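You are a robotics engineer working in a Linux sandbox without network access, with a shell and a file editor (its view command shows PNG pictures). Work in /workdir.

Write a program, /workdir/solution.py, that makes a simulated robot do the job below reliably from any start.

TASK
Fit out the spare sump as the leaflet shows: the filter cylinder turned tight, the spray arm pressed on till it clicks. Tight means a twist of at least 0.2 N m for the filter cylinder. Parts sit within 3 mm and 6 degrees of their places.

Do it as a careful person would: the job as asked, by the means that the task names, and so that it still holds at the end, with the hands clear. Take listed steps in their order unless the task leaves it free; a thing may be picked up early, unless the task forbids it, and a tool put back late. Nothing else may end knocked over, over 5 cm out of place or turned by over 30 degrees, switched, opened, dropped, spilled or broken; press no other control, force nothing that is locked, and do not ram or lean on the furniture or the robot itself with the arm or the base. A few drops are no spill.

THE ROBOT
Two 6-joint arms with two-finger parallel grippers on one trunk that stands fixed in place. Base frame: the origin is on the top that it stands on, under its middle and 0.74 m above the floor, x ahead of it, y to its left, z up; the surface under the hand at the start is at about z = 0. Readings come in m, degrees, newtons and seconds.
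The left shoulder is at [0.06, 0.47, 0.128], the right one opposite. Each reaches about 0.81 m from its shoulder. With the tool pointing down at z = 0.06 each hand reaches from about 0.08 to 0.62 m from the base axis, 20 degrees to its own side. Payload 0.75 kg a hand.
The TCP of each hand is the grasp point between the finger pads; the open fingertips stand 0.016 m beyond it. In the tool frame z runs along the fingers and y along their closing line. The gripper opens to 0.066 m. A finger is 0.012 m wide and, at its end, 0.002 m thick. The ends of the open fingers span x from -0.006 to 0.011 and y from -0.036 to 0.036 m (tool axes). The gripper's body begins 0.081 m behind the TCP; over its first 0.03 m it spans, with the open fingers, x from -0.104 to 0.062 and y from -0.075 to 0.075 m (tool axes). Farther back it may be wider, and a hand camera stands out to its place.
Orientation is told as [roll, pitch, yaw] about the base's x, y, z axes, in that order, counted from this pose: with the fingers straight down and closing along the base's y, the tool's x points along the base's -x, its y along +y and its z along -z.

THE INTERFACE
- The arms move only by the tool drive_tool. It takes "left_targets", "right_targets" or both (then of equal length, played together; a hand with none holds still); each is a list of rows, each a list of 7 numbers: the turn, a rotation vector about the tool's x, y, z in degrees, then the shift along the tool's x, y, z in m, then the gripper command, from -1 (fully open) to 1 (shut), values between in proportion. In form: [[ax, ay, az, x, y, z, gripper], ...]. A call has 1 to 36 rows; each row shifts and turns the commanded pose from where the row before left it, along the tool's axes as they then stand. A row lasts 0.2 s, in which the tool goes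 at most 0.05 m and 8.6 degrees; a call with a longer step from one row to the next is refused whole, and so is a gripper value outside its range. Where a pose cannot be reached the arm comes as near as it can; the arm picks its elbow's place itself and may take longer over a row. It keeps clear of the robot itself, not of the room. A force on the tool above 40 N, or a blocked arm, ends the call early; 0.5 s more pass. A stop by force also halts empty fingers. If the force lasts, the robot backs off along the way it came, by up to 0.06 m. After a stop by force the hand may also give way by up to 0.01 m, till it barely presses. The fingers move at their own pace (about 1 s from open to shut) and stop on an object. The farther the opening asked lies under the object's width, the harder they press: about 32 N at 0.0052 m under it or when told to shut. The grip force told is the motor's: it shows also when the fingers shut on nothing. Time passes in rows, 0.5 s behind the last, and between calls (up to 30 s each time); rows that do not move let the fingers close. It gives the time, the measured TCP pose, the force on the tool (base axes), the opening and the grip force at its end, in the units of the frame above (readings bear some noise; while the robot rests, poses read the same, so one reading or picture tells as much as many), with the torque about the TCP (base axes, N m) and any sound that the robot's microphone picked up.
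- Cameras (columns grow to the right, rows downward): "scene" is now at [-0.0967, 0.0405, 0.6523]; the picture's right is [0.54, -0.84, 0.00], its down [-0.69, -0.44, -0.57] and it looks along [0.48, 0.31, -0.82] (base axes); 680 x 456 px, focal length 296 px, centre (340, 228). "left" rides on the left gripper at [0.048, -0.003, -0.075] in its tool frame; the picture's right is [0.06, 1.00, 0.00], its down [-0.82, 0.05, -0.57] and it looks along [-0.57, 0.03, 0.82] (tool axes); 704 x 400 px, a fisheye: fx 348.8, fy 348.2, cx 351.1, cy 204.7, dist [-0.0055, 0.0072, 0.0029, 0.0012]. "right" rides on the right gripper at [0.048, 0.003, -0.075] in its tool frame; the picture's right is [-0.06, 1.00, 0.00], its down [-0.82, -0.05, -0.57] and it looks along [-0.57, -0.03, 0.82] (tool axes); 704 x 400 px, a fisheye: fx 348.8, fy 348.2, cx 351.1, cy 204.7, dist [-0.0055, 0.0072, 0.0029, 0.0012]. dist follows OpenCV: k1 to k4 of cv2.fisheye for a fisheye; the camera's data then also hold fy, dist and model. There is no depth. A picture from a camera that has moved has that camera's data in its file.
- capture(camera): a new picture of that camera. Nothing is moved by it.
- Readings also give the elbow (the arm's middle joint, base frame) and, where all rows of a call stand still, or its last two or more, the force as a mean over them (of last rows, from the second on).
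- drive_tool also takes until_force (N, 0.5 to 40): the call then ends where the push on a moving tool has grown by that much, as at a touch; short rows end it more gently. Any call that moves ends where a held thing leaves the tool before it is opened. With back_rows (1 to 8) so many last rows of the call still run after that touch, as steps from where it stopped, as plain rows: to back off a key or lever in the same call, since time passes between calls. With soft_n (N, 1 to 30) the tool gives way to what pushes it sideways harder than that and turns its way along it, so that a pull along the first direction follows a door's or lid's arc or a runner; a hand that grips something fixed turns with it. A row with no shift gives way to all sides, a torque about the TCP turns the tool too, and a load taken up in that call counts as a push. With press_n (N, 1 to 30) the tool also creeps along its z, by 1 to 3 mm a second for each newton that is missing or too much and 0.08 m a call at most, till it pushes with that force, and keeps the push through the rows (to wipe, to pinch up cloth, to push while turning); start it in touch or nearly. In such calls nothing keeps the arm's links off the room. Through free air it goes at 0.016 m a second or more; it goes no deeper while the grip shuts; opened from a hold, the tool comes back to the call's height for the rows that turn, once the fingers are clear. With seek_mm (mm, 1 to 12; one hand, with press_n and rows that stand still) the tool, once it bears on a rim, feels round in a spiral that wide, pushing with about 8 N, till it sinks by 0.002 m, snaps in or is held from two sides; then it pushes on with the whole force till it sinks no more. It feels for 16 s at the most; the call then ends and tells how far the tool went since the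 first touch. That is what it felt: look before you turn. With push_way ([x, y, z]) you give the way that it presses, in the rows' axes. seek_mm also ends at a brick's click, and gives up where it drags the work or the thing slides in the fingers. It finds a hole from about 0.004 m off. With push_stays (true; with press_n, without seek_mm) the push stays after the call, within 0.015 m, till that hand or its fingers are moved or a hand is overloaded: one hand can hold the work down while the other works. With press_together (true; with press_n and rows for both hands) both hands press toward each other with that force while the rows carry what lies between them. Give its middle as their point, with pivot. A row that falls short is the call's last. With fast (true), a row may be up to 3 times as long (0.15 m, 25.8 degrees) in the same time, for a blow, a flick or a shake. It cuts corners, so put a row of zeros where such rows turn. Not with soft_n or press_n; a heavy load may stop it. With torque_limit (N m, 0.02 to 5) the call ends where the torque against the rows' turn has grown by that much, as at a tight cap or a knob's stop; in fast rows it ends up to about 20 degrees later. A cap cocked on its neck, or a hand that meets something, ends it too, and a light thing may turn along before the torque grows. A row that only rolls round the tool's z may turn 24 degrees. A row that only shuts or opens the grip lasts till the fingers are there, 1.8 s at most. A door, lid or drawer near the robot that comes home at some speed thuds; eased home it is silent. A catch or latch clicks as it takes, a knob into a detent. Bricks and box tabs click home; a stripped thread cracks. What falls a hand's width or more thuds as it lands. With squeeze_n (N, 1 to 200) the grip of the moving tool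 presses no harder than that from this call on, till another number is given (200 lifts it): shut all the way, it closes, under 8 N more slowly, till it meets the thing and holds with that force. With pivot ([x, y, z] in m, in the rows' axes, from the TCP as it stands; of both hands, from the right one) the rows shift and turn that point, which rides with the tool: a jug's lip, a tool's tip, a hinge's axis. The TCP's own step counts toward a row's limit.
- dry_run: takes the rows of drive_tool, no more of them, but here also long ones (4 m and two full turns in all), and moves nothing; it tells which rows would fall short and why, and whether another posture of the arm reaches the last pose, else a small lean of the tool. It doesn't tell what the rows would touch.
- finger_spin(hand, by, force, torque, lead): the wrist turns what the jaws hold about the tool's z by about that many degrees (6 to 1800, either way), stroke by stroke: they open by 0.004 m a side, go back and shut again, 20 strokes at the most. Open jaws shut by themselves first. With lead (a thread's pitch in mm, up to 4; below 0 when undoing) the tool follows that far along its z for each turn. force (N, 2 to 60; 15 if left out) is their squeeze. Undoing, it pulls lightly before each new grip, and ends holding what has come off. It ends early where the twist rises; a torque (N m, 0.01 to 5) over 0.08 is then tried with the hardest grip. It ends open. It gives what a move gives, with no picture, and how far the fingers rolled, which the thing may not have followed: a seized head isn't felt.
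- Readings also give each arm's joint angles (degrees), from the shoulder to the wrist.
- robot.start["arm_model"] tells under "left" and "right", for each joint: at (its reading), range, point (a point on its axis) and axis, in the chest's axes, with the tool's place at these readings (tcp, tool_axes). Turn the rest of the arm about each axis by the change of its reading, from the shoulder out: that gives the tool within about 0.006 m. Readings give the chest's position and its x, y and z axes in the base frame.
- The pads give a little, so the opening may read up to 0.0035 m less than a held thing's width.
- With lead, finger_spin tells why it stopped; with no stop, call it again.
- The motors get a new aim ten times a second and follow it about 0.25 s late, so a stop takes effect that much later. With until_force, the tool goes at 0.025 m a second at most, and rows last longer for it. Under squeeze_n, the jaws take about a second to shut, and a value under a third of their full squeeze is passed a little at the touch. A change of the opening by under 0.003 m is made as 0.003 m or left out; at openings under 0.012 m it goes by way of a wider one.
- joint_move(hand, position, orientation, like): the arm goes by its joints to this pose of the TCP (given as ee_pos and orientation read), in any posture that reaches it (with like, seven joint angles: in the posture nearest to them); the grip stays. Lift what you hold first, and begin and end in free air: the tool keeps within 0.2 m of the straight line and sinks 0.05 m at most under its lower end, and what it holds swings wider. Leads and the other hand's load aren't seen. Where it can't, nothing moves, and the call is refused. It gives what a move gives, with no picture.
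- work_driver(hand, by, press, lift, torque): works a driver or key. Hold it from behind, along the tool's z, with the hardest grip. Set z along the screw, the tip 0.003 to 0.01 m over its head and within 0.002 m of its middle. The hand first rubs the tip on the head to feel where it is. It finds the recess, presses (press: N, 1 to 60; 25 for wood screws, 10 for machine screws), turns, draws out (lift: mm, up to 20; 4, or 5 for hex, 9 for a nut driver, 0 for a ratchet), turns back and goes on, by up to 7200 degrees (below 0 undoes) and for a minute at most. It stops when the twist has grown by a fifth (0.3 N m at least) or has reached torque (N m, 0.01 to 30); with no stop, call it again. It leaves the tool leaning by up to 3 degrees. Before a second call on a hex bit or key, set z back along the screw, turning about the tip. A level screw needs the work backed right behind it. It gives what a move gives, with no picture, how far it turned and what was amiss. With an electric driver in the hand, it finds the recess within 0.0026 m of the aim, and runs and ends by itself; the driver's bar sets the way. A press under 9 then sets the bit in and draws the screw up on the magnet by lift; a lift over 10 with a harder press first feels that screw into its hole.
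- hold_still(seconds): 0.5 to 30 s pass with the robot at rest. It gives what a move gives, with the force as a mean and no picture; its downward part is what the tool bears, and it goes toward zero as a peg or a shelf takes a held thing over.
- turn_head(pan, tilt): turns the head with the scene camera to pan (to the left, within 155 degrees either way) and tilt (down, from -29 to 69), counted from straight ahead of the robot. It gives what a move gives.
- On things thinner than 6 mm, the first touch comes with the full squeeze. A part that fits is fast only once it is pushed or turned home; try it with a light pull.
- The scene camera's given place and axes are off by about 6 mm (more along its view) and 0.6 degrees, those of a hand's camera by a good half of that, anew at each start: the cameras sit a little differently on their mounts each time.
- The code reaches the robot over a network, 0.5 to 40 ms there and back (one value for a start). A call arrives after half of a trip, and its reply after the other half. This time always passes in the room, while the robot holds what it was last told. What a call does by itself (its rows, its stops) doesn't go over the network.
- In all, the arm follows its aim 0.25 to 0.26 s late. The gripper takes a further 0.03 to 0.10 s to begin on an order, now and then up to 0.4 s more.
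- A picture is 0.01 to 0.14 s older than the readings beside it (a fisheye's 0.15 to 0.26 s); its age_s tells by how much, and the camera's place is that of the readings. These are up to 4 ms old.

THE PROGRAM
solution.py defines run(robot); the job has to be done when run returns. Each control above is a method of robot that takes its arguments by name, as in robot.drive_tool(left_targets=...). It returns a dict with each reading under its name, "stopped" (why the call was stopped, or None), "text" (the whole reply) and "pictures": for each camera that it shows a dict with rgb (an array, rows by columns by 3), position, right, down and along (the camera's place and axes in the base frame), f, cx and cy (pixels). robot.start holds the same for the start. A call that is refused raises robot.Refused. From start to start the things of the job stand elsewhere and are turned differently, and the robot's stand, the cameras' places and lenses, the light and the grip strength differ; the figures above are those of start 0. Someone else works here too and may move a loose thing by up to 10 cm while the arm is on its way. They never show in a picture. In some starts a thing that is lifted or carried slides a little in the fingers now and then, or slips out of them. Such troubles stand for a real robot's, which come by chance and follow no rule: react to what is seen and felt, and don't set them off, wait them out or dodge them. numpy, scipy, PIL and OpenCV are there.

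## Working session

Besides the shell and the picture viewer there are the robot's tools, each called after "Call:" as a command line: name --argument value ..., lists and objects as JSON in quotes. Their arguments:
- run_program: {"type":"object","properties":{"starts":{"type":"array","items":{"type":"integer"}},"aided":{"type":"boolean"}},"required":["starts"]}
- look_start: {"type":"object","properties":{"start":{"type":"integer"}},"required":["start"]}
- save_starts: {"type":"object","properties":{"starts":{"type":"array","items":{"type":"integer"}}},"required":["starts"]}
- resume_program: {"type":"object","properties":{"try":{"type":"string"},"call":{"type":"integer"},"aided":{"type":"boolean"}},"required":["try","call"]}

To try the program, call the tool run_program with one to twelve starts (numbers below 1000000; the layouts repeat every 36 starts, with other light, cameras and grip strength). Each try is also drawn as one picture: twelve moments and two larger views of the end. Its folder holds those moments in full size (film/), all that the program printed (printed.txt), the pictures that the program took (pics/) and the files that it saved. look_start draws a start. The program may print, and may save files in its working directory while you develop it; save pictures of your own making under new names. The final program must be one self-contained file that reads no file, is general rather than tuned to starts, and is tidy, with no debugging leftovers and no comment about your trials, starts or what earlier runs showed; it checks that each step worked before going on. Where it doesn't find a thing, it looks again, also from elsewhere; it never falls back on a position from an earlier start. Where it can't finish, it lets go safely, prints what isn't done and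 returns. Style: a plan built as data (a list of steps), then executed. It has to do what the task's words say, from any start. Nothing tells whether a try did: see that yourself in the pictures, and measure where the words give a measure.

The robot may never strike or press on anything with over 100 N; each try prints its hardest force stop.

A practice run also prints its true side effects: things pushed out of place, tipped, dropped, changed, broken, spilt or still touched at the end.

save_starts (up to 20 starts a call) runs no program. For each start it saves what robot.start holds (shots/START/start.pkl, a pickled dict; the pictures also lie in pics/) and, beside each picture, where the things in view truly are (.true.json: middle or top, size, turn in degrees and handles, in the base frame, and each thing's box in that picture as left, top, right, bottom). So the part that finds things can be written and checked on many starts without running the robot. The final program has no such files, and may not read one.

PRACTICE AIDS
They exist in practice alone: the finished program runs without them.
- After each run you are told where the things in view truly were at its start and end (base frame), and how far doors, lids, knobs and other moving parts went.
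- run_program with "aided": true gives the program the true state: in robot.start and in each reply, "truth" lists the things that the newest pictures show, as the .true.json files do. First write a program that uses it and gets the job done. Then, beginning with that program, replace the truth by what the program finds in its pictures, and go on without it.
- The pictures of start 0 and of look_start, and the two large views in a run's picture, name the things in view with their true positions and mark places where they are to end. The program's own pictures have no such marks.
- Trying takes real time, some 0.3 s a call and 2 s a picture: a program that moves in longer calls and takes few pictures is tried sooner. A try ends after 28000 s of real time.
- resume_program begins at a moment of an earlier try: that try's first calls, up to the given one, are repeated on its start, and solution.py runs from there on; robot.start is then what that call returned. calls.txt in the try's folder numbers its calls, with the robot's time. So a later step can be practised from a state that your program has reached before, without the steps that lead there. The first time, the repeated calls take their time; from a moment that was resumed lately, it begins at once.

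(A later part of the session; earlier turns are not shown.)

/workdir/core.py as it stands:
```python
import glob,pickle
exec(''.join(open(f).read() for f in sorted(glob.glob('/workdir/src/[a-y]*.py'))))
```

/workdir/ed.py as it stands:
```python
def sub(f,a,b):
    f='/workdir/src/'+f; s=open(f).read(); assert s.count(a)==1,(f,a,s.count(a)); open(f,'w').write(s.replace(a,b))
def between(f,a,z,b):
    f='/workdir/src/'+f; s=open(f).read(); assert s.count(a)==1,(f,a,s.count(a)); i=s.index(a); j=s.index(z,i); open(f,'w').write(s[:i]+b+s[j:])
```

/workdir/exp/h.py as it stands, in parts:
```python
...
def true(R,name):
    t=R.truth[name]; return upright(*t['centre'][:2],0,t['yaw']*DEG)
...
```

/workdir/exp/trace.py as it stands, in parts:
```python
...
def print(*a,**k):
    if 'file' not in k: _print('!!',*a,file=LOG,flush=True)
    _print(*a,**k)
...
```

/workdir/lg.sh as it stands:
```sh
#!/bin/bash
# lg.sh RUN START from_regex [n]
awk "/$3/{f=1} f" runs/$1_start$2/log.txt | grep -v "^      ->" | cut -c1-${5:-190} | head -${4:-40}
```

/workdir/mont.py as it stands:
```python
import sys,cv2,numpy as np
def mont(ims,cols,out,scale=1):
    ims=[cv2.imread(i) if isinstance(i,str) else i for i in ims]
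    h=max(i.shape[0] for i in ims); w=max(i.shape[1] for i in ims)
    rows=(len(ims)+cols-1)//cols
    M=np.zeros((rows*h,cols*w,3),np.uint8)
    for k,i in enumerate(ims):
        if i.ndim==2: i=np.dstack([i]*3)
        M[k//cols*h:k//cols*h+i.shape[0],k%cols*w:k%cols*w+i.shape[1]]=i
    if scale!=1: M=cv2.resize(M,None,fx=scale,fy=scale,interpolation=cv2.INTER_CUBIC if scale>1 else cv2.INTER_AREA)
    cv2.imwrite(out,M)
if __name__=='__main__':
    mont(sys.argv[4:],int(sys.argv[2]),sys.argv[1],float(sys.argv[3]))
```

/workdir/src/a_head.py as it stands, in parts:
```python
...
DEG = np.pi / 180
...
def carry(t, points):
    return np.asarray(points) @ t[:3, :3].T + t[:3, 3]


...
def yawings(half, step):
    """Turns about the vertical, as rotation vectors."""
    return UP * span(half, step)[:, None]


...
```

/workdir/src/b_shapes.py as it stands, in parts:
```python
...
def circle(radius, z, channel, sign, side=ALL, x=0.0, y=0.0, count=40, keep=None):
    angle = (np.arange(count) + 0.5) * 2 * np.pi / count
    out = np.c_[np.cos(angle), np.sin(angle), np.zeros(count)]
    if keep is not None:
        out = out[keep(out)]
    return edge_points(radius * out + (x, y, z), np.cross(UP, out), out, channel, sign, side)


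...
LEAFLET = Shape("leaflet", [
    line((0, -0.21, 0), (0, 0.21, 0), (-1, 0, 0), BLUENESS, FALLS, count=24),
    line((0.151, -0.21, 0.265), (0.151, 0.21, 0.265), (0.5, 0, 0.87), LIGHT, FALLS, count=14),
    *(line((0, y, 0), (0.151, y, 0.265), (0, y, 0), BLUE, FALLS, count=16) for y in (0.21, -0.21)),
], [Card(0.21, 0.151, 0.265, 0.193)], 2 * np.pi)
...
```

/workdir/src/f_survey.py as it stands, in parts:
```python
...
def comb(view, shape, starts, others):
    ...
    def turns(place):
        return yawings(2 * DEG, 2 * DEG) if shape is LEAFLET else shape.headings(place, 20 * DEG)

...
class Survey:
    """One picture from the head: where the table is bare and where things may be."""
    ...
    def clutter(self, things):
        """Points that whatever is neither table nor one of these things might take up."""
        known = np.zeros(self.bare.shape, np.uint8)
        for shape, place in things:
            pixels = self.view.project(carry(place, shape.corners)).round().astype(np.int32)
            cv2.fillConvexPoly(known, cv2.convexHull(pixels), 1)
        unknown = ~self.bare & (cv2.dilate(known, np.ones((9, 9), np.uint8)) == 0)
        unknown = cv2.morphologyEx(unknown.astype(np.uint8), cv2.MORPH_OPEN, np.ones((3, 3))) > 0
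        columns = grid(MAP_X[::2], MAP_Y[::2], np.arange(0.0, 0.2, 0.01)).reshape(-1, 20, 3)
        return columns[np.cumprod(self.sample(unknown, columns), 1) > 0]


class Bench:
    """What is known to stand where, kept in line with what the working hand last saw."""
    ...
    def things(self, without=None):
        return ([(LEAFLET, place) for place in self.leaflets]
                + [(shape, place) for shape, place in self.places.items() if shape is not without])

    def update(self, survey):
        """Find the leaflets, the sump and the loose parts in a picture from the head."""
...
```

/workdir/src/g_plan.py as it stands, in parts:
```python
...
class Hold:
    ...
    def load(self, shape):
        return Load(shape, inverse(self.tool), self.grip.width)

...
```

Call:
run_program --starts '[1,5,8,11,13,20]' --aided true

```text
start 1: the program ran to its end; ended at 674 s after 351 calls; force stops 0; side effects: sump arm was dropped, not set down; picture: runs/029_start1/film.png
truly, at the start (base frame, m): flat filter screen middle [0.282, 0.163, 0.011], turned 165.0 degrees; bearing ring middle [0.41, -0.323, 0.006], turned 38.0 degrees; strainer basket middle [0.122, -0.317, 0.028], turned 25.0 degrees; short spray arm middle [0.228, -0.214, 0.013], turned -3.0 degrees; filter cylinder middle [0.448, -0.149, 0.034], turned -44.0 degrees; thumb nut middle [0.26, -0.551, 0.124], turned -90.0 degrees; pump housing middle [0.246, -0.605, 0.111], turned -90.0 degrees; chrome cover middle [0.305, 0.407, 0.011], turned 90.0 degrees; thumb nut middle [0.26, -0.659, 0.124], turned -90.0 degrees; chrome cover middle [0.385, 0.41, 0.011], turned 90.0 degrees; scrap tray middle [0.26, -0.437, 0.013], turned -92.0 degrees; stem cap middle [0.24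, 0.565, 0.008], turned 90.0 degrees; green handwheel middle [0.32, 0.322, 0.008], turned -56.0 degrees; chrome cover middle [0.465, 0.407, 0.011], turned 90.0 degrees; blue handwheel middle [0.406, 0.322, 0.008], turned -90.0 degrees; leaflet middle [0.514, -0.605, 0.133], turned -90.0 degrees
truly, at the end (base frame, m): flat filter screen middle [0.282, 0.163, 0.011], turned 165.0 degrees; bearing ring middle [0.4, -0.267, 0.006], turned 12.0 degrees; strainer basket middle [0.181, -0.304, 0.028], turned 149.0 degrees; short spray arm middle [0.161, -0.202, 0.013], turned -21.0 degrees; filter cylinder middle [0.448, -0.149, 0.034], turned -44.0 degrees; scrap tray middle [0.26, -0.437, 0.013], turned -92.0 degrees; stem cap middle [0.24, 0.565, 0.008], turned 90.0 degrees; leaflet middle [0.619, -0.065, 0.133], turned -90.0 degrees; thumb nut middle [0.26, -0.551, 0.124], turned -90.0 degrees; chrome cover middle [0.305, 0.407, 0.011], turned 90.0 degrees; chrome cover middle [0.385, 0.41, 0.011], turned 90.0 degrees; leaflet middle [0.514, -0.605, 0.133], turned -90.0 degrees; pump housing middle [0.246, -0.605, 0.111], turned -90.0 degrees; green handwheel middle [0.32, 0.322, 0.008], turned -56.0 degrees; chrome cover middle [0.465, 0.407, 0.011], turned 90.0 degrees; blue handwheel middle [0.406, 0.322, 0.008], turned -90.0 degrees
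Trouble as I try to juggle: the strainer basket was let go.
Trouble as I try to juggle: the strainer basket was let go.
Trouble as I try to juggle: the strainer basket was let go.
Trouble as I try to juggle: the spray arm was let go.
Trouble as I try to juggle: the spray arm was let go.
Trouble as I try to juggle: the spray arm was let go.
Trouble as I try to juggle: the bearing ring isn't where it was.
Trouble as I try to juggle: the bearing ring was let go.
Trouble as I try to juggle: the bearing ring was let go.

start 5: the program ran to its end; ended at 1647 s after 644 calls; force stops 1, the hardest at 42 N; side effects: none; picture: runs/029_start5/film.png
truly, at the start (base frame, m): flat filter screen middle [0.262, 0.464, 0.011], turned -84.0 degrees; bearing ring middle [0.197, -0.03, 0.006], turned -52.0 degrees; strainer basket middle [0.343, -0.022, 0.028], turned 90.0 degrees; short spray arm middle [0.36, 0.077, 0.013], turned -1.0 degrees; filter cylinder middle [0.458, -0.034, 0.034], turned 24.0 degrees; thumb nut middle [0.26, -0.359, 0.124], turned -90.0 degrees; pump housing middle [0.246, -0.305, 0.111], turned -90.0 degrees; thumb nut middle [0.26, -0.251, 0.124], turned -90.0 degrees; scaled impeller middle [0.245, -0.45, 0.012], turned -70.0 degrees; leaflet middle [0.514, -0.305, 0.133], turned -90.0 degrees; leaflet middle [0.611, 0.23, 0.133], turned -90.0 degrees
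truly, at the end (base frame, m): flat filter screen middle [0.262, 0.464, 0.011], turned -84.0 degrees; bearing ring middle [0.203, 0.026, 0.019], turned -124.0 degrees; strainer basket middle [0.103, 0.156, 0.028], turned -179.0 degrees; short spray arm middle [0.367, 0.09, 0.013], turned -16.0 degrees; filter cylinder middle [0.458, -0.034, 0.034], turned 24.0 degrees; leaflet middle [0.611, 0.23, 0.133], turned -90.0 degrees; thumb nut middle [0.26, -0.359, 0.124], turned -90.0 degrees; scaled impeller middle [0.245, -0.45, 0.012], turned -70.0 degrees; pump housing middle [0.246, -0.305, 0.111], turned -90.0 degrees; thumb nut middle [0.26, -0.251, 0.124], turned -90.0 degrees; red handwheel middle [0.492, 0.622, 0.008], turned -73.0 degrees; blue handwheel middle [0.406, 0.622, 0.008], turned -90.0 degrees; leaflet middle [0.514, -0.305, 0.133], turned -90.0 degrees; green handwheel middle [0.32, 0.622, 0.008], turned -56.0 degrees; chrome cover middle [0.465, 0.707, 0.011], turned 90.0 degrees
Trouble as I try to juggle: the strainer basket was let go.
Trouble as I try to juggle: the strainer basket was let go.
Trouble as I try to juggle: the strainer basket was let go.
Trouble as I try to juggle: the left arm was stopped (stopped in row 4 (left hand): the force on the tool passed its limit at 42 N (the readings are from after the stop); the commanded pose is now the measured one).
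Trouble as I try to juggle: the spray arm was let go.
Trouble as I try to juggle: the spray arm is nowhere to be seen.
Trouble as I try to juggle: the spray arm is nowhere to be seen.
Trouble as I try to juggle: the spray arm is nowhere to be seen.
Trouble as I try to juggle: the spray arm is nowhere to be seen.
Trouble as I try to juggle: the spray arm is nowhere to be seen.
Trouble as I try to juggle: the spray arm is nowhere to be seen.
Trouble as I try to juggle: the spray arm is nowhere to be seen.
Trouble as I try to juggle: the spray arm is nowhere to be seen.
Trouble as I try to juggle: the bearing ring was let go.
Trouble as I try to juggle: the bearing ring was let go.
Trouble as I try to juggle: the bearing ring isn't where it was.
Trouble as I try to juggle: the bearing ring is nowhere to be seen.
Trouble as I try to juggle: the bearing ring is nowhere to be seen.
Trouble as I try to juggle: the bearing ring is nowhere to be seen.
Trouble as I try to juggle: the bearing ring is nowhere to be seen.
Trouble as I try to juggle: the bearing ring is nowhere to be seen.
Trouble as I try to juggle: the bearing ring is nowhere to be seen.

start 8: the program ran to its end; ended at 912 s after 417 calls; force stops 2, the hardest at 42 N; side effects: none; picture: runs/029_start8/film.png
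truly, at the start (base frame, m): flat filter screen middle [0.169, 0.237, 0.011], turned 34.0 degrees; bearing ring middle [0.467, -0.236, 0.006], turned 26.0 degrees; strainer basket middle [0.207, -0.211, 0.028], turned -44.0 degrees; short spray arm middle [0.177, -0.083, 0.013], turned -3.0 degrees; filter cylinder middle [0.368, -0.175, 0.034], turned -168.0 degrees; chrome cover middle [0.305, 0.507, 0.011], turned 90.0 degrees; green handwheel middle [0.32, 0.422, 0.008], turned -56.0 degrees; chrome cover middle [0.385, 0.51, 0.011], turned 90.0 degrees; thumb nut middle [0.26, -0.451, 0.124], turned -90.0 degrees; blue handwheel middle [0.406, 0.422, 0.008], turned -90.0 degrees; scrap tray middle [0.26, -0.337, 0.013], turned -92.0 degrees; chrome cover middle [0.465, 0.507, 0.011], turned 90.0 degrees; red handwheel middle [0.492, 0.422, 0.008], turned -73.0 degrees; stem cap middle [0.24, 0.665, 0.008], turned 90.0 degrees; pump housing middle [0.246, -0.505, 0.111], turned -90.0 degrees; thumb nut middle [0.26, -0.559, 0.124], turned -90.0 degrees
truly, at the end (base frame, m): flat filter screen middle [0.169, 0.237, 0.011], turned 34.0 degrees; bearing ring middle [0.345, 0.224, 0.006], turned 27.0 degrees; strainer basket middle [0.168, 0.131, 0.025], turned 75.0 degrees; short spray arm middle [0.127, 0.001, 0.013], turned 111.0 degrees; filter cylinder middle [0.368, -0.175, 0.034], turned -168.0 degrees; thumb nut middle [0.26, -0.559, 0.124], turned -90.0 degrees; thumb nut middle [0.26, -0.451, 0.124], turned -90.0 degrees; pump housing middle [0.246, -0.505, 0.111], turned -90.0 degrees; new impeller middle [0.26, -0.505, 0.099], turned -90.0 degrees; green handwheel middle [0.32, 0.422, 0.008], turned -56.0 degrees; blue handwheel middle [0.406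, 0.422, 0.008], turned -90.0 degrees; red handwheel middle [0.492, 0.422, 0.008], turned -73.0 degrees; chrome cover middle [0.305, 0.507, 0.011], turned 90.0 degrees; chrome cover middle [0.385, 0.51, 0.011], turned 90.0 degrees; scaled impeller middle [0.245, -0.65, 0.012], turned -70.0 degrees; chrome cover middle [0.465, 0.507, 0.011], turned 90.0 degrees
Trouble as I try to juggle: the strainer basket was let go.
Trouble as I try to juggle: something is in the right hand's way.
Trouble as I try to juggle: the strainer basket isn't where it was.
Trouble as I try to juggle: the right arm was stopped (stopped in row 2 (right hand): the force on the tool passed its limit at 42 N (the readings are from after the stop); the commanded pose is now the measured one).
Trouble as I try to juggle: the right arm was stopped (stopped in row 3 (right hand): the force on the tool passed its limit at 40 N (the readings are from after the stop); the commanded pose is now the measured one).
Trouble as I try to juggle: the strainer basket isn't where it was.
Trouble as I try to juggle: something is in the right hand's way.
Trouble as I try to juggle: something is in the right hand's way.
Trouble as I try to juggle: something is in the right hand's way.
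Trouble as I try to juggle: the spray arm was let go.
Trouble as I try to juggle: the spray arm was let go.
Trouble as I try to juggle: the spray arm was let go.
Trouble as I try to juggle: the bearing ring was let go.
Trouble as I try to juggle: the bearing ring was let go.

start 11: the program ran to its end; ended at 1392 s after 348 calls; force stops 0; side effects: sump arm was dropped, not set down; picture: runs/029_start11/film.png
truly, at the start (base frame, m): flat filter screen middle [0.33, 0.088, 0.011], turned -62.0 degrees; bearing ring middle [0.258, -0.378, 0.006], turned 155.0 degrees; strainer basket middle [0.373, -0.367, 0.028], turned -52.0 degrees; short spray arm middle [0.271, -0.27, 0.013], turned -4.0 degrees; filter cylinder middle [0.499, -0.37, 0.034], turned -99.0 degrees; stem cap middle [0.24, 0.515, 0.008], turned 90.0 degrees; chrome cover middle [0.305, 0.357, 0.011], turned 90.0 degrees; chrome cover middle [0.385, 0.36, 0.011], turned 90.0 degrees; thumb nut middle [0.26, -0.601, 0.124], turned -90.0 degrees; chrome cover middle [0.465, 0.357, 0.011], turned 90.0 degrees; green handwheel middle [0.32, 0.272, 0.008], turned -56.0 degrees; blue handwheel middle [0.406, 0.272, 0.008], turned -90.0 degrees; scrap tray middle [0.26, -0.487, 0.013], turned -92.0 degrees; leaflet middle [0.618, 0.575, 0.133], turned -90.0 degrees; red handwheel middle [0.492, 0.272, 0.008], turned -73.0 degrees; pump housing middle [0.247, -0.655, 0.111], turned -90.0 degrees
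truly, at the end (base frame, m): flat filter screen middle [0.33, 0.088, 0.011], turned -62.0 degrees; bearing ring middle [0.26, -0.384, 0.006], turned 153.0 degrees; strainer basket middle [0.278, -0.386, 0.033], turned -146.0 degrees; short spray arm middle [0.201, -0.303, 0.013], turned -1.0 degrees; filter cylinder middle [0.499, -0.37, 0.034], turned -99.0 degrees; leaflet middle [0.589, -0.075, 0.133], turned -96.0 degrees; stem cap middle [0.24, 0.515, 0.008], turned 90.0 degrees; chrome cover middle [0.305, 0.357, 0.011], turned 90.0 degrees; chrome cover middle [0.385, 0.36, 0.011], turned 90.0 degrees; green handwheel middle [0.32, 0.272, 0.008], turned -56.0 degrees; chrome cover middle [0.465, 0.357, 0.011], turned 90.0 degrees; blue handwheel middle [0.406, 0.272, 0.008], turned -90.0 degrees; red handwheel middle [0.492, 0.272, 0.008], turned -73.0 degrees; leaflet middle [0.618, 0.575, 0.133], turned -90.0 degrees
Trouble as I try to juggle: the strainer basket was let go.
Trouble as I try to juggle: the strainer basket isn't where it was.
Trouble as I try to juggle: the strainer basket isn't where it was.
Trouble as I try to juggle: the strainer basket isn't where it was.
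Trouble as I try to juggle: the strainer basket is never where it is expected.
Trouble as I try to juggle: the strainer basket isn't where it was.
Trouble as I try to juggle: the strainer basket isn't where it was.
Trouble as I try to juggle: the strainer basket is never where it is expected.
Trouble as I try to juggle: the strainer basket isn't where it was.
Trouble as I try to juggle: the spray arm was let go.
Trouble as I try to juggle: the spray arm was let go.
Trouble as I try to juggle: the spray arm was let go.
Trouble as I try to juggle: the bearing ring isn't where it was.
Trouble as I try to juggle: the bearing ring isn't where it was.
Trouble as I try to juggle: the bearing ring isn't where it was.
Trouble as I try to juggle: the bearing ring is nowhere to be seen.
Trouble as I try to juggle: the bearing ring isn't where it was.
Trouble as I try to juggle: the bearing ring isn't where it was.
Trouble as I try to juggle: the bearing ring is nowhere to be seen.
Trouble as I try to juggle: the bearing ring is nowhere to be seen.
Trouble as I try to juggle: the bearing ring is nowhere to be seen.

start 13: the program ran to its end; ended at 529 s after 309 calls; force stops 0; side effects: none; picture: runs/029_start13/film.png
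truly, at the start (base frame, m): flat filter screen middle [0.307, 0.179, 0.011], turned 91.0 degrees; bearing ring middle [0.166, -0.354, 0.006], turned -135.0 degrees; strainer basket middle [0.357, -0.332, 0.028], turned -105.0 degrees; short spray arm middle [0.297, -0.228, 0.013], turned -9.0 degrees; filter cylinder middle [0.494, -0.329, 0.034], turned 84.0 degrees; chrome cover middle [0.305, 0.407, 0.011], turned 90.0 degrees; thumb nut middle [0.26, -0.551, 0.124], turned -90.0 degrees; chrome cover middle [0.385, 0.41, 0.011], turned 90.0 degrees; stem cap middle [0.24, 0.565, 0.008], turned 90.0 degrees; green handwheel middle [0.32, 0.322, 0.008], turned -56.0 degrees; chrome cover middle [0.465, 0.407, 0.011], turned 90.0 degrees; blue handwheel middle [0.406, 0.322, 0.008], turned -90.0 degrees; scrap tray middle [0.26, -0.437, 0.013], turned -92.0 degrees; pump housing middle [0.246, -0.605, 0.111], turned -90.0 degrees; red handwheel middle [0.492, 0.322, 0.008], turned -73.0 degrees; thumb nut middle [0.26, -0.659, 0.124], turned -90.0 degrees
truly, at the end (base frame, m): flat filter screen middle [0.307, 0.179, 0.011], turned 91.0 degrees; bearing ring middle [0.366, -0.349, 0.006], turned -109.0 degrees; strainer basket middle [0.14, -0.114, 0.028], turned 61.0 degrees; short spray arm middle [0.282, -0.252, 0.013], turned -9.0 degrees; filter cylinder middle [0.494, -0.329, 0.034], turned 84.0 degrees; scrap tray middle [0.26, -0.437, 0.013], turned -92.0 degrees; thumb nut middle [0.26, -0.551, 0.124], turned -90.0 degrees; pump housing middle [0.246, -0.605, 0.111], turned -90.0 degrees; stem cap middle [0.24, 0.565, 0.008], turned 90.0 degrees; leaflet middle [0.514, -0.605, 0.133], turned -90.0 degrees; chrome cover middle [0.305, 0.407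, 0.011], turned 90.0 degrees; thumb nut middle [0.26, -0.659, 0.124], turned -90.0 degrees; chrome cover middle [0.385, 0.41, 0.011], turned 90.0 degrees; green handwheel middle [0.32, 0.322, 0.008], turned -56.0 degrees; leaflet middle [0.619, -0.065, 0.133], turned -90.0 degrees; chrome cover middle [0.465, 0.407, 0.011], turned 90.0 degrees
Trouble as I try to juggle: the strainer basket was let go.
Trouble as I try to juggle: the strainer basket was let go.
Trouble as I try to juggle: the spray arm was let go.
Trouble as I try to juggle: the spray arm was let go.
Trouble as I try to juggle: the spray arm was let go.
Trouble as I try to juggle: the bearing ring was let go.
Trouble as I try to juggle: the bearing ring was let go.

start 20: the program ran to its end; ended at 1702 s after 472 calls; force stops 1, the hardest at 58 N; side effects: none; picture: runs/029_start20/film.png
truly, at the start (base frame, m): flat filter screen middle [0.385, 0.46, 0.011], turned -78.0 degrees; bearing ring middle [0.157, 0.038, 0.006], turned -113.0 degrees; strainer basket middle [0.448, -0.029, 0.028], turned -149.0 degrees; short spray arm middle [0.36, 0.077, 0.013], turned -1.0 degrees; filter cylinder middle [0.361, -0.089, 0.034], turned -89.0 degrees; thumb nut middle [0.26, -0.359, 0.124], turned -90.0 degrees; pump housing middle [0.246, -0.305, 0.111], turned -90.0 degrees; new impeller middle [0.26, -0.305, 0.099], turned -90.0 degrees; thumb nut middle [0.26, -0.251, 0.124], turned -90.0 degrees; leaflet middle [0.616, 0.225, 0.133], turned -89.0 degrees; scaled impeller middle [0.245, -0.45, 0.012], turned -70.0 degrees; leaflet middle [0.514, -0.305, 0.133], turned -90.0 degrees; blue handwheel middle [0.406, 0.622, 0.008], turned -90.0 degrees; green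 handwheel middle [0.32, 0.622, 0.008], turned -56.0 degrees; red handwheel middle [0.492, 0.622, 0.008], turned -73.0 degrees
truly, at the end (base frame, m): flat filter screen middle [0.385, 0.46, 0.011], turned -78.0 degrees; bearing ring middle [0.135, 0.057, 0.006], turned -141.0 degrees; strainer basket middle [-0.029, 0.206, 0.025], turned -81.0 degrees; short spray arm middle [0.386, 0.052, 0.013], turned 43.0 degrees; filter cylinder middle [0.362, -0.095, 0.034], turned -89.0 degrees; scrap tray middle [0.26, -0.137, 0.013], turned -92.0 degrees; thumb nut middle [0.26, -0.359, 0.124], turned -90.0 degrees; scaled impeller middle [0.245, -0.45, 0.012], turned -70.0 degrees; pump housing middle [0.246, -0.305, 0.111], turned -90.0 degrees; thumb nut middle [0.26, -0.251, 0.124], turned -90.0 degrees; leaflet middle [0.514, -0.305, 0.133], turned -90.0 degrees
Trouble as I try to juggle: the strainer basket was let go.
Trouble as I try to juggle: the strainer basket was let go.
Trouble as I try to juggle: the strainer basket was let go.
Trouble as I try to juggle: the strainer basket isn't where it was.
Trouble as I try to juggle: the strainer basket is never where it is expected.
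Trouble as I try to juggle: the strainer basket isn't where it was.
Trouble as I try to juggle: the strainer basket isn't where it was.
Trouble as I try to juggle: the strainer basket isn't where it was.
Trouble as I try to juggle: the right arm was stopped (stopped in row 21 (right hand): the force on the tool passed its limit at 58 N (the readings are from after the stop); the commanded pose is now the measured one).
Trouble as I try to juggle: the spray arm was let go.
Trouble as I try to juggle: the spray arm is nowhere to be seen.
Trouble as I try to juggle: the spray arm is nowhere to be seen.
Trouble as I try to juggle: the spray arm is nowhere to be seen.
Trouble as I try to juggle: the spray arm is nowhere to be seen.
Trouble as I try to juggle: the spray arm is nowhere to be seen.
Trouble as I try to juggle: the spray arm is nowhere to be seen.
Trouble as I try to juggle: the spray arm is nowhere to be seen.
Trouble as I try to juggle: the spray arm is nowhere to be seen.
Trouble as I try to juggle: the bearing ring was let go.
Trouble as I try to juggle: the bearing ring was let go.
```

```bash
cd /workdir && for s in 1 5 8 11 13 20; do echo "--- $s"; grep -E "DROP|LANDED|RECOV|GAVE" runs/029_start$s/log.txt | sed -E 's/z\[.*//; s/strainer |bearing //' | cut -c1-130 | paste -sd' ' | sed 's/DROP/\nDROP/g'; done; grep -n "lower" runs/029_start1/log.txt runs/029_start11/log.txt runs/029_start13/log.txt | cut -c1-220
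```

```text
--- 1

DROP basket from [ 169.5 -249.8  140.4]  LANDED basket (44, [0.17, -0.289, 0.028], 15.0, 0) now 44 found [ 170.7 -286.2    0. ]  
DROP basket from [ 230.7 -203.7  152. ]  LANDED basket (67, [0.105, -0.247, 0.025], -122.0, 81) now 67 found [  76.7 -234.9   19.5]  
DROP basket from [ 226.1 -226.8  148.9]  LANDED basket (123, [0.216, -0.332, 0.028], 135.0, 0) now 123 found [ 213.6 -326.4    0. ]  RECOVERED basket 
DROP spray arm from [ 223.4 -209.2  190.9]  LANDED spray arm (182, [0.228, -0.213, 0.013], 1.0, 0) now 182 found [ 224.9 -208.     0. ]  
DROP spray arm from [ 223.5 -210.5  191.5]  LANDED spray arm (207, [0.225, -0.222, 0.013], -8.0, 0) now 207 found [ 224.9 -220.     0. ]  
DROP spray arm from [ 221.3 -218.7  193.1]  LANDED spray arm (232, [0.227, -0.22, 0.013], -4.0, 0) now 232 found [ 224. -216.    0.]  RECOVERED spray arm 
DROP ring from [ 300.6 -305.3  189.7]  LANDED ring (297, [0.294, -0.323, 0.006], -158.0, 0) now 297 found [ 293.2 -316.6    0. ]  
DROP ring from [ 343.8 -190.6  124.8]  LANDED ring (320, [0.383, -0.216, 0.006], -3.0, 180) now 320 found [ 380.  -208.9    0. ]  RECOVERED ring
--- 5

DROP basket from [340.9   0.2 179.4]  LANDED basket (37, [0.24, -0.013, 0.025], -80.0, 81) now 37 found [267.3  -3.9  19.5]  
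DROP basket from [141.4  87.1 176.6]  LANDED basket (96, [0.199, 0.173, 0.025], -30.0, 81) now 96 found [180.5 159.   19.5]  
DROP basket from [169.3 192.1 177.9]  LANDED basket (189, [0.201, 0.168, 0.025], 63.0, 81) now 189 found [168.5 183.3  19.5]  RECOVERED basket 
DROP spray arm from [352.6  94.3 195.3]  LANDED spray arm (328, [0.367, 0.09, 0.013], -16.0, 179) now 328 found None GAVE UP spray arm 
DROP ring from [282.7  87.5 134.8]  LANDED ring (497, [0.252, -0.009, 0.006], -41.0, 0) now 497 found [248.8  -5.2   0. ]  
DROP ring from [251.2   3.2 188.3]  LANDED ring (528, [0.203, 0.026, 0.019], -124.0, 90) now 528 found None GAVE UP ring
--- 8

DROP basket from [157.5  -4.3 175.6]  LANDED basket (72, [0.164, -0.026, 0.025], 42.0, 81) now 72 found [134.  -10.3  19.5]  GAVE UP basket 
DROP spray arm from [159.  -30.1 214.3]  LANDED spray arm (211, [0.195, -0.062, 0.02], -35.0, 17) now 211 found [195. -43.   0.]  
DROP spray arm from [166.2  13.6 176.1]  LANDED spray arm (242, [0.188, -0.03, 0.021], -42.0, 5) now 242 found [184. -24.   0.]  
DROP spray arm from [191.3 -21.7 190.9]  LANDED spray arm (265, [0.162, -0.033, 0.013], -76.0, 0) now 265 found [150.9 -34.9   0. ]  RECOVERED spray arm 
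DROP ring from [193.  -27.2 198.3]  LANDED ring (353, [0.204, -0.029, 0.006], -23.0, 0) now 353 found [198.8 -30.3   0. ]  
DROP ring from [204.1 -20.8 189.3]  LANDED ring (381, [0.201, -0.043, 0.006], 27.0, 180) now 381 found [192.6 -46.5   0. ]  RECOVERED ring
--- 11

DROP basket from [ 367.  -315.9  176. ]  LANDED basket (38, [0.275, -0.377, 0.033], -143.0, 90) now 38 found [ 264.1 -358.1   19.5]  GAVE UP basket 
DROP spray arm from [ 274.5 -255.9  193.4]  LANDED spray arm (159, [0.274, -0.303, 0.013], -10.0, 0) now 159 found [ 273.3 -300.     0. ]  
DROP spray arm from [ 278.7 -289.8  191.8]  LANDED spray arm (182, [0.275, -0.304, 0.013], -9.0, 0) now 182 found [ 272.  -298.7    0. ]  
DROP spray arm from [ 276.4 -288.1  192.6]  LANDED spray arm (205, [0.289, -0.255, 0.013], -15.0, 0) now 205 found [ 289.3 -249.3    0. ]  RECOVERED spray arm GAVE UP ring
--- 13

DROP basket from [ 355.9 -325.4  176.7]  LANDED basket (42, [0.354, -0.327, 0.028], -100.0, 0) now 42 found [ 354.5 -334.6    0. ]  
DROP basket from [ 205.1 -107.4  179. ]  LANDED basket (105, [0.2, -0.14, 0.028], 47.0, 0) now 105 found [ 201.5 -153.8    0. ]  RECOVERED basket 
DROP spray arm from [ 296.7 -225.6  194. ]  LANDED spray arm (158, [0.298, -0.229, 0.013], -9.0, 0) now 158 found [ 296. -236.    0.]  
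DROP spray arm from [ 296.7 -228.   193.3]  LANDED spray arm (183, [0.299, -0.229, 0.013], -12.0, 0) now 183 found [ 296. -236.    0.]  
DROP spray arm from [ 297.7 -227.3  193.6]  LANDED spray arm (206, [0.301, -0.236, 0.013], -23.0, 0) now 206 found [ 300. -244.    0.]  RECOVERED spray arm 
DROP ring from [ 201.7 -286.   103.9]  LANDED ring (258, [0.185, -0.31, 0.006], -99.0, 0) now 258 found [ 182.6 -320.     0. ]  
DROP ring from [ 185.4 -308.5  193. ]  LANDED ring (281, [0.205, -0.308, 0.006], -95.0, 0) now 281 found [ 199.6 -313.2    0. ]  RECOVERED ring
--- 20

DROP basket from [404.8  60.1 165.5]  LANDED basket (45, [0.333, -0.041, 0.024], 53.0, 82) now 45 found [362.6 -55.3  19.5]  
DROP basket from [160.9 146.1 176.4]  LANDED basket (99, [0.183, 0.016, 0.025], -110.0, 81) now 99 found [218.7  10.4  19.5]  
DROP basket from [169.8 145.3 177. ]  LANDED basket (159, [-0.029, 0.206, 0.025], -81.0, 81) now 159 found [537.  712.7  19.5]  GAVE UP basket 
DROP spray arm from [360.8  81.7 193. ]  LANDED spray arm (252, [0.386, 0.052, 0.013], 43.0, 180) now 252 found None GAVE UP spray arm 
DROP ring from [163.3  44.8 204.4]  LANDED ring (414, [0.149, 0.034, 0.006], -107.0, 0) now 414 found [160.2  37.5   0. ]  
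DROP ring from [157.2  38.9 201.7]  LANDED ring (442, [0.117, 0.041, 0.006], -157.0, 180) now 442 found [122.6  42.2   0. ]  RECOVERED ring
runs/029_start1/log.txt:89:   #94 lower 60>30 True 56:2 53:1 50:2 47:0 47:9 F [-4.5  0.1  8.7] off [0.7 0.4] foot 1.4  T([0.182, -0.302, 0.029], -173.0, 4)
runs/029_start1/log.txt:146:   #152 lower 74>44 True 67:1 64:1 61:2 59:5 58:20 F [-1.8 -5.6 19.9] off [0.6 0.1] foot -0.5  T([0.182, -0.303, 0.028], 149.0, 0)
runs/029_start1/log.txt:245:   #258 lower 34>3 True 28:-0 24:1 22:1 20:2 18:11 F [-1.6  0.  10.7] off [0.5 1.2] foot -0.6  T([0.161, -0.201, 0.013], -21.0, 0)
runs/029_start1/log.txt:331:   #348 lower 32>3 True 30:2 27:2 24:2 20:2 20:9 F [ 0.4 -1.   9.1] off [ 0.9 -0.1] foot 1.3  T([0.401, -0.266, 0.006], 12.0, 180)
runs/029_start11/log.txt:266:   #231 lower 48>18 True 42:1 38:1 35:1 32:3 32:21 F [-1.5 -5.6 20.8] off [-1.2  0.7] foot -0.5  T([0.2, -0.303, 0.013], -1.0, 0)
runs/029_start13/log.txt:68:   #75 lower 73>44 True 66:1 63:2 60:2 59:5 59:12 F [-1.2 -2.4 11.7] off [ 1.7 -0.4] foot -0.4  T([0.142, -0.115, 0.028], -90.0, 1)
runs/029_start13/log.txt:116:   #131 lower 74>44 True 69:2 65:1 62:1 60:3 59:9 F [-0.9 -1.2  8.6] off [-0.7  0.9] foot -0.4  T([0.14, -0.113, 0.028], 61.0, 0)
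runs/029_start13/log.txt:215:   #231 lower 36>5 True 30:-0 27:2 24:1 21:1 19:8 F [-2.4 -2.4  7.7] off [-0.1  1.5] foot -0.9  T([0.282, -0.251, 0.013], -9.0, 0)
runs/029_start13/log.txt:288:   #306 lower 33>2 True 26:2 23:1 21:1 18:3 18:11 F [-2.2 -1.6 11. ] off [-0.1  1.6] foot 0.2  T([0.365, -0.349, 0.006], -109.0, 0)
```

```bash
cd /workdir && ./lg.sh 029 8 "LANDED strainer" 62 170 | grep -v SURVEY
```

```text
LANDED strainer basket (72, [0.164, -0.026, 0.025], 42.0, 81) now 72 found [134.  -10.3  19.5] z[ 42.1 -37.9] yaw48.0
 #72 HOLD strainer basket right direct=False w0.051 z0.0395 yaw-42 tilt-38 cost9.4 at [134.  -10.3  19.5] z[ 42.1 -37.9] yaw48.0
  #72 route right n23 to [214. -82. 109.] worst 0.0
     arrived [ 1.9 -4.9 -5.3 -1.3 -0.3  0.2] F [1.2 0.1 0.6]
    d12 #75 r basket 0.75 n44 [ 1.  -1.4  4.   0.5  0.2 -0.7]  T([0.164, -0.026, 0.025], 42.0, 81)
== #75 62s take strainer basket
    d13 #78 r basket 0.66 n54 [-0.4  0.1 -2.8 -0.6 -0.8 -1.1]  T([0.164, -0.026, 0.025], 42.0, 81)
    d14 #81 r basket 0.79 n64 [ 1.7 -0.6  0.3 -0.6 -0.9 -0.4]  T([0.164, -0.026, 0.025], 42.0, 81)
!! Trouble as I try to juggle: something is in the right hand's way.
== #82 63s recover
   #83 open 0.066 0.0619 F [ -4.4 -26.7  27.4] [ 0.69 -1.61 -1.29] [203.4 -49.9  65.4] z[-24.4  25.8] yaw135.8
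 #84 HOLD strainer basket right direct=False w0.051 z0.0395 yaw135 tilt38 cost12.6 at [147.6  -2.5  19.5] z[ 40.1 -39.9] yaw45.2
  #84 route right n34 to [221. -75. 113.] worst 0.0
     arrived [ 2.6  4.2  3.6  0.7 -0.3  0.1] F [ 2.   3.  -1.4]
    d15 #87 r basket 0.39 n32 [ 0.8 -1.  -2.  -0.2 -0.4 -0.6]  T([0.164, -0.026, 0.025], 42.0, 81)
!! Trouble as I try to juggle: the strainer basket isn't where it was.
== #87 66s recover
   #88 open 0.066 0.0653 F [ 0.8  2.8 -1.3] [-0.04 -0.01 -0.07] [223.5 -71.5 116.4] z[-24.8  25.4] yaw-44.1
  #89 route right n29 to [ 260. -540.  300.] worst 0.0
     arrived [ 0.1  0.1  1.7  1.3 -0.7  0.3] F [ 2.  -1.3  1.4]
 #93 HOLD strainer basket right direct=False w0.051 z0.0395 yaw-42 tilt-38 cost9.6 at [148.1  -1.6  19.5] z[ 42.1 -37.9] yaw48.0
  #93 route right n23 to [228. -74. 109.] worst 0.0
     arrived [-1.1 -4.9 -7.4 -1.3 -0.1 -0.1] F [-0.9 -0.8  0.8]
    d16 #96 r basket 0.49 n40 [-0.5  1.3 -2.3  1.4  0.6 -3.3]  T([0.164, -0.026, 0.025], 42.0, 81)
== #96 101s take strainer basket
    d17 #99 r basket 0.67 n54 [ 0.4  0.5 -2.1 -0.5 -0.6 -1.8]  T([0.164, -0.026, 0.025], 42.0, 81)
  #100 stopped in row 2 (right hand): the force on the tool passed its limit at 42 N (the readings are from after the stop); the commanded pose is now the measured one []
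!! Trouble as I try to juggle: the right arm was stopped (stopped in row 2 (right hand): the force on the tool passed its limit at 42 N (the readings are from after the s
== #100 101s recover
   #101 open 0.066 0.0651 F [-1.  -3.3  3.3] [ 0.13 -0.26 -0.15] [203.4 -48.8  68.3] z[-24.3  26.1] yaw135.5
 #102 HOLD strainer basket right direct=False w0.051 z0.0395 yaw-45 tilt-38 cost13.0 at [147.3  -0.1  19.5] z[ 40. -40.] yaw45.0
  #102 route right n2 to [224. -76. 109.] worst 0.0
     arrived [ 1.9  1.   1.9  0.6 -0.3  0.5] F [0.2 0.8 1.8]
    d18 #105 r basket 0.67 n47 [ 2.5  0.   1.1  0.3  0.2 -1.6]  T([0.164, -0.026, 0.025], 42.0, 81)
== #105 103s take strainer basket
    d19 #108 r basket 0.65 n53 [ 0.1 -0.4 -2.5 -0.5 -0.6  1.3]  T([0.164, -0.026, 0.025], 42.0, 81)
    d20 #111 r basket 0.73 n60 [ 0.3 -0.8 -0.  -0.6 -0.7  0.4]  T([0.164, -0.026, 0.025], 42.0, 81)
   #119 settle(8) [-1.3 -0.8 -0.5  0.1  0.2  0.5]
  #120 stopped in row 3 (right hand): the force on the tool passed its limit at 40 N (the readings are from after the stop); the commanded pose is now the measured one []
!! Trouble as I try to juggle: the right arm was stopped (stopped in row 3 (right hand): the force on the tool passed its limit at 40 N (the readings are from after the s
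== #120 103s recover
   #121 open 0.066 0.0643 F [-2.7 -7.3  4.8] [ 0.34 -0.52 -0.68] [189.8 -44.   50.4] z[-24.7  24.7] yaw134.1
 #122 HOLD strainer basket right direct=False w0.051 z0.0395 yaw135 tilt38 cost12.9 at [148.1  -0.4  19.5] z[ 39.9 -40.2] yaw44.8
  #122 route right n34 to [221. -74. 113.] worst 0.0
     arrived [ 2.6  1.7  5.5  0.5 -0.4  0.3] F [ 2.4  4.2 -0.2]
    d21 #125 r basket 0.33 n28 [-0.8 -0.  -1.8 -0.2 -0.4  1.9]  T([0.164, -0.026, 0.025], 42.0, 81)
!! Trouble as I try to juggle: the strainer basket isn't where it was.
== #125 106s recover
   #126 open 0.066 0.0657 F [ 2.   2.7 -0.4] [-0.01  0.05 -0.03] [223.4 -72.4 118.3] z[-24.7  25.3] yaw-44.4
  #127 route right n29 to [ 260. -540.  300.] worst 0.0
     arrived [-1.7  0.3 -3.2  2.  -0.4  0.1] F [ 1.7 -0.2  1.5]
 #131 HOLD strainer basket left direct=False w0.051 z0.0395 yaw54 tilt-20 cost13.1 at [162.7 -42.6  19.5] z[33.3 45.8] yaw144.0
  #131 route left n33 to [209.  21. 126.] worst 0.0
     arrived [-0.6  2.7 -9.7  1.6 -0.4 -0.6] F [0.4 0.1 1.4]
    d22 #134 r basket 0.48 n40 [ 1.9 -0.9 -0.6 -1.3 -1.3  0.2]  T([0.164, -0.026, 0.025], 42.0, 81)
 #134 HOLD strainer basket right direct=False w0.051 z0.0395 yaw45 tilt38 cost7.9 at [170.5 -16.9  19.5] z[-40.3 -39.7] yaw-45.5
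  #134 route left n34 to [260. 540. 300.] worst 0.0
     arrived [-2.4  2.4 -2.9 -1.9 -0.1  0.4] F [2.1 0.1 1.7]
  #135 route right n25 to [ 97. -89. 113.] worst 0.0
     arrived [ 3.  -6.7 -9.6 -1.4 -0.5 -0.2] F [-0.5  1.4  2.4]
```

```bash
cd /workdir && grep -B16 -m1 "was stopped" runs/029_start5/log.txt | grep -v "^      ->" | cut -c1-170; echo; grep -B7 -m1 "was stopped" runs/029_start20/log.txt | grep -v "^      ->" | cut -c1-250
```

```text
  #185 route left n22 to [260. 540. 300.] worst 0.0
     arrived [-1.6 -0.3 -4.2 -1.5  0.2  0.2] F [-0.2 -1.1 -2.7]
 #189 SURVEY [('leaf', 512, 234, 0), ('leaf', 414, -306, -1), ('sump', 314, 239, -90), ('scre', 257, 469, -84), ('arm', 352, 80, -1), ('cyli', 451, -33, 0), ('bask', 169,
LANDED strainer basket (189, [0.201, 0.168, 0.025], 63.0, 81) now 189 found [168.5 183.3  19.5] z[ 52.5 -21.2] yaw68.0
 #189 HOLD strainer basket left direct=False w0.051 z0.0395 yaw-22 tilt20 cost17.0 at [168.5 183.3  19.5] z[ 52.5 -21.2] yaw68.0
  #189 route left n19 to [173. 181. 128.] worst 0.0
     arrived [ 0.   3.8 -2.7  1.3 -0.6 -0.1] F [ 0.4 -0.6  1.5]
    d31 #192 r basket 0.62 n60 [-1.2 -2.1 -1.9 -0.4 -0.1  8. ]  T([0.201, 0.168, 0.025], 63.0, 81)
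== #192 160s take strainer basket
    d32 #195 r basket 0.60 n58 [ 0.7 -0.2 -1.7 -0.  -0.   0.8]  T([0.201, 0.168, 0.025], 63.0, 81)
    d33 #198 r basket 0.64 n63 [ 1.  -0.5 -0.8 -0.2 -0.4  0.3]  T([0.201, 0.168, 0.025], 63.0, 81)
   #206 settle(8) [-1.1 -0.8  0.3 -0.1 -0.2 -0. ]
  #208 stopped in row 4 (left hand): the force on the tool passed its limit at 42 N (the readings are from after the stop); the commanded pose is now the measured one []
!! Trouble as I try to juggle: the left arm was stopped (stopped in row 4 (left hand): the force on the tool passed its limit at 42 N (the readings are from after the sto

   #216 open 0.066 0.0653 F [ 0.5  6.9 34.6] [-0.82  1.48 -0.25] [ 309.4 -275.8  133.2] z[ 22.7 -28.6] yaw125.3
  #217 route right n22 to [ 260. -540.  300.] worst 0.1
     arrived [-2.2 -1.4 -2.6  1.2 -0.2 -0.8] F [ 1.3  0.2 -1.8]
 #221 SURVEY [('leaf', 533, 226, 0), ('leaf', 433, -300, 2), ('sump', 340, 230, -90), ('scre', 404, 452, -78), ('arm', 380, 80, -1), ('cyli', 383, -90, 0), ('bask', 367, -334, -75), ('ring', 180, 40, 0)]
 #221 HOLD strainer basket right direct=False w0.051 z0.0395 yaw14 tilt38 cost8.0 at [ 366.7 -333.6   19.5] z[-54.9 -13.7] yaw-76.0
  #221 route right n21 to [ 267. -359.  113.] worst 0.1
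  #222 stopped in row 21 (right hand): the force on the tool passed its limit at 58 N (the readings are from after the stop); the commanded pose is now the measured one []
!! Trouble as I try to juggle: the right arm was stopped (stopped in row 21 (right hand): the force on the tool passed its limit at 58 N (the readings are from after the stop); the commanded pose is now the measured one).
```

```bash
cd /workdir && python3 - <<'E'
from mont import mont
mont(['runs/029_start8/d014.jpg','runs/029_start8/d020.jpg','runs/029_start5/d033.jpg','runs/029_start5/d031.jpg'],2,'v/a.png',0.9)
E
ls runs/029_start20/pics | tail -60 | grep scene | head -3; ls runs/029_start20/scene* | wc -l; grep -c SURVEY <(sed '/#222 stopped/q' runs/029_start20/log.txt)
```

```text
379_scene.json
379_scene.png
382_scene.json
34
8
```

View /workdir/v/a.png

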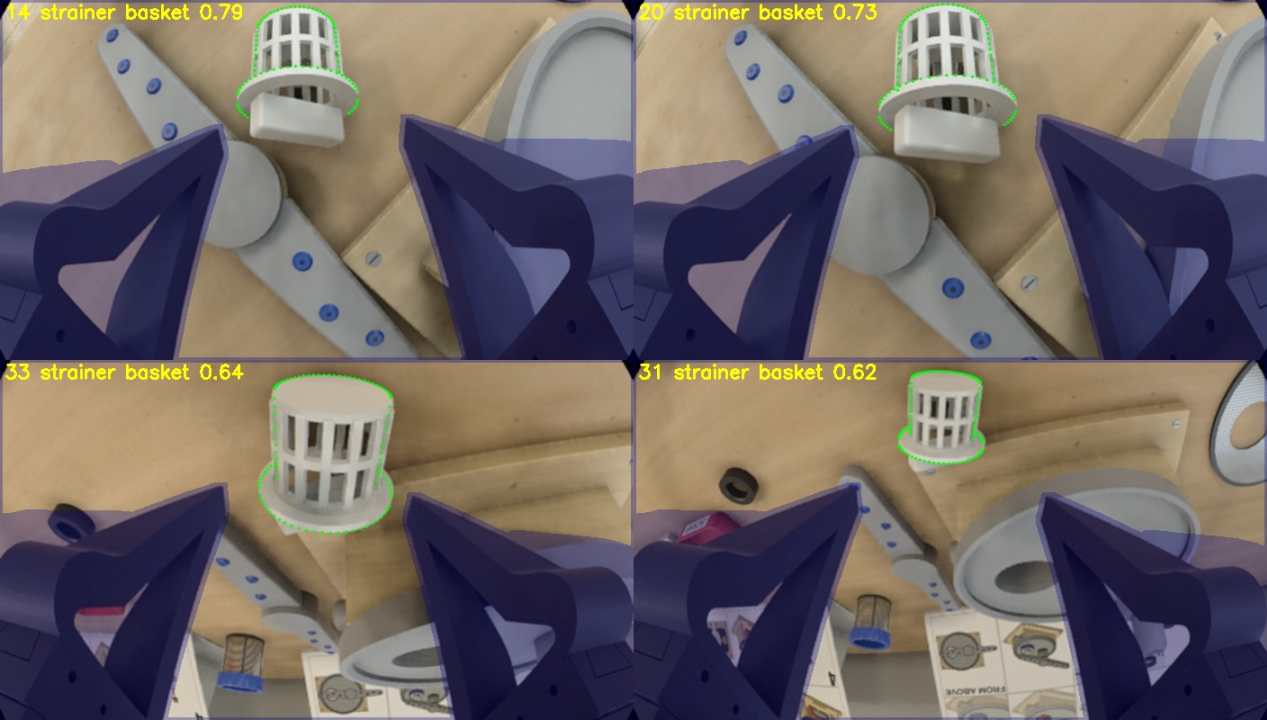

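```bash
cd /workdir && cat > t42.py <<'E'
from core import *
import sys
ims=[]
for f in sys.argv[1:]:
    sv=Survey(pickle.load(open(f,'rb'))); b=Bench(); b.update(sv); v=sv.view
    im=v.rgb[:,:,::-1].astype(np.uint8).copy(); m=im.copy(); m[~sv.bare]=m[~sv.bare]*.5+(0,0,127)
    P=b.clutter.data; top=np.zeros((456,456,3),np.uint8)
    for x,y,z in P[np.argsort(P[:,2])]: cv2.circle(top,(int(228-y*300),int(330-x*400)),2,cv2.applyColorMap(np.uint8([[z*1250]]),cv2.COLORMAP_JET)[0,0].tolist(),-1)
    for sh,p in b.things():
        c=carry(p,sh.corners); cv2.polylines(top,[cv2.convexHull(np.c_[228-c[:,1]*300,330-c[:,0]*400].astype(np.int32))],True,(255,255,255))
    ims.append(np.hstack([im[:,200:],m[:,200:],top]))
cv2.imwrite('v/a.png',np.vstack(ims))
E
export OMP_NUM_THREADS=1 OPENBLAS_NUM_THREADS=1; python3 t42.py runs/029_start20/scene1.pkl runs/029_start11/scene1.pkl
```

```text
(no output)
```

View /workdir/v/a.png

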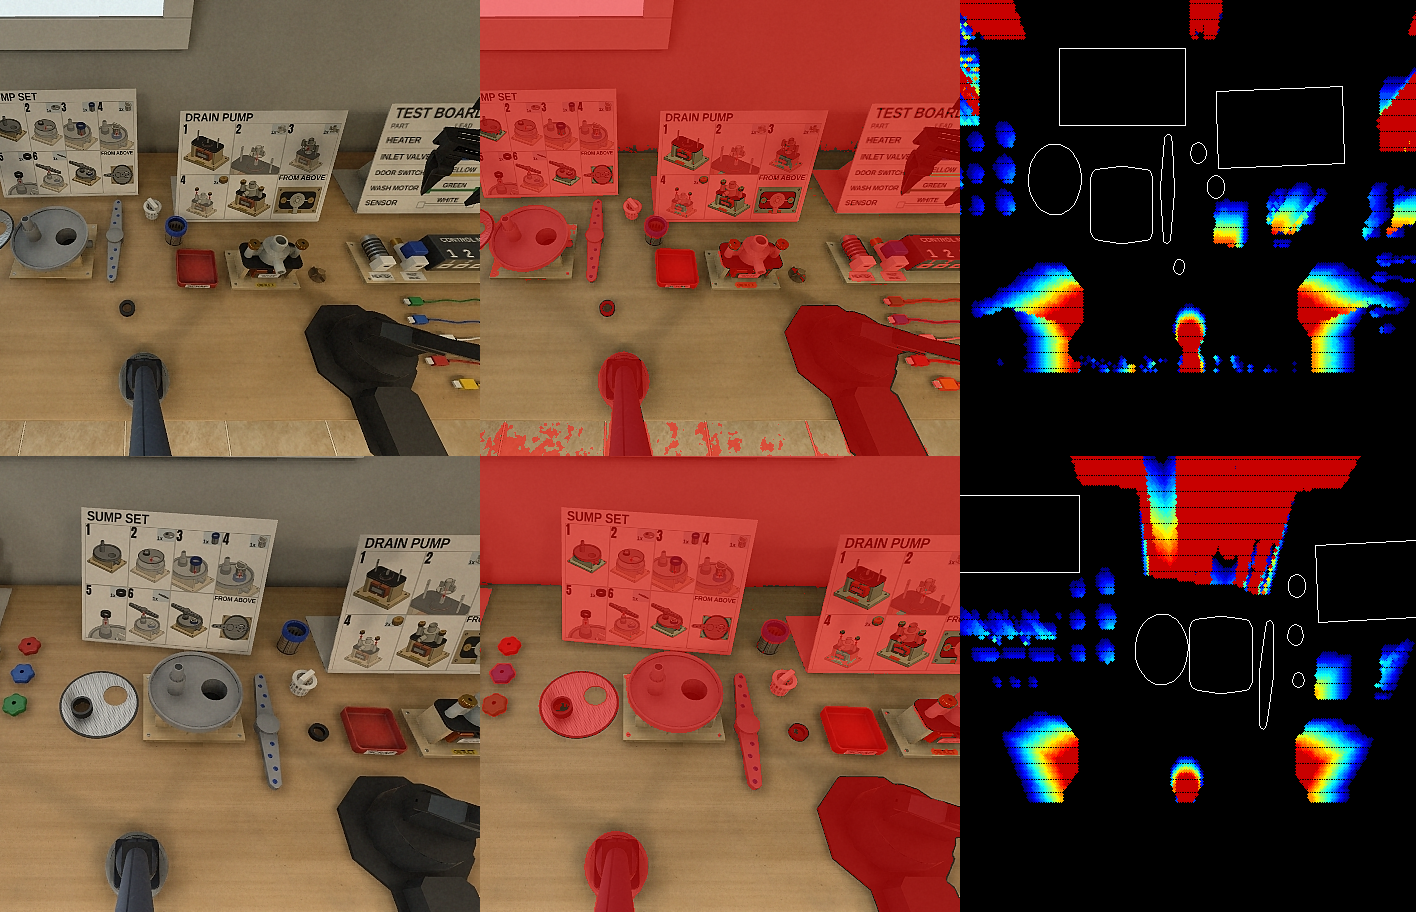

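```bash
cd /workdir && python3 - <<'E'
from ed import *
sub('f_survey.py','''        unknown = ~self.bare & (cv2.dilate(known, np.ones((9, 9), np.uint8)) == 0)
        unknown = cv2.morphologyEx(unknown.astype(np.uint8), cv2.MORPH_OPEN, np.ones((3, 3))) > 0
''','''        unknown = (~self.bare & (cv2.dilate(known, np.ones((9, 9))) == 0)).astype(np.uint8)
        unknown = cv2.morphologyEx(unknown, cv2.MORPH_OPEN, np.ones((3, 3)))
        unknown = cv2.morphologyEx(unknown, cv2.MORPH_CLOSE, np.ones((15, 15))) > 0
''')
sub('f_survey.py','yawings(2 * DEG, 2 * DEG) if shape is LEAFLET','yawings(8 * DEG, 2 * DEG) if shape is LEAFLET')
E
export OMP_NUM_THREADS=1 OPENBLAS_NUM_THREADS=1; time python3 t42.py runs/029_start20/scene1.pkl runs/029_start11/scene1.pkl; python3 - <<'E'
import json
for t in json.load(open('/workdir/shots/20/pics/000_scene.true.json')):
    print({k:v for k,v in t.items() if k in('name','centre','size')})
E
```

```text
real	4m3.883s
user	4m3.051s
sys	0m0.101s
Traceback (most recent call last):
  File "<stdin>", line 3, in <module>
AttributeError: 'str' object has no attribute 'items'
```

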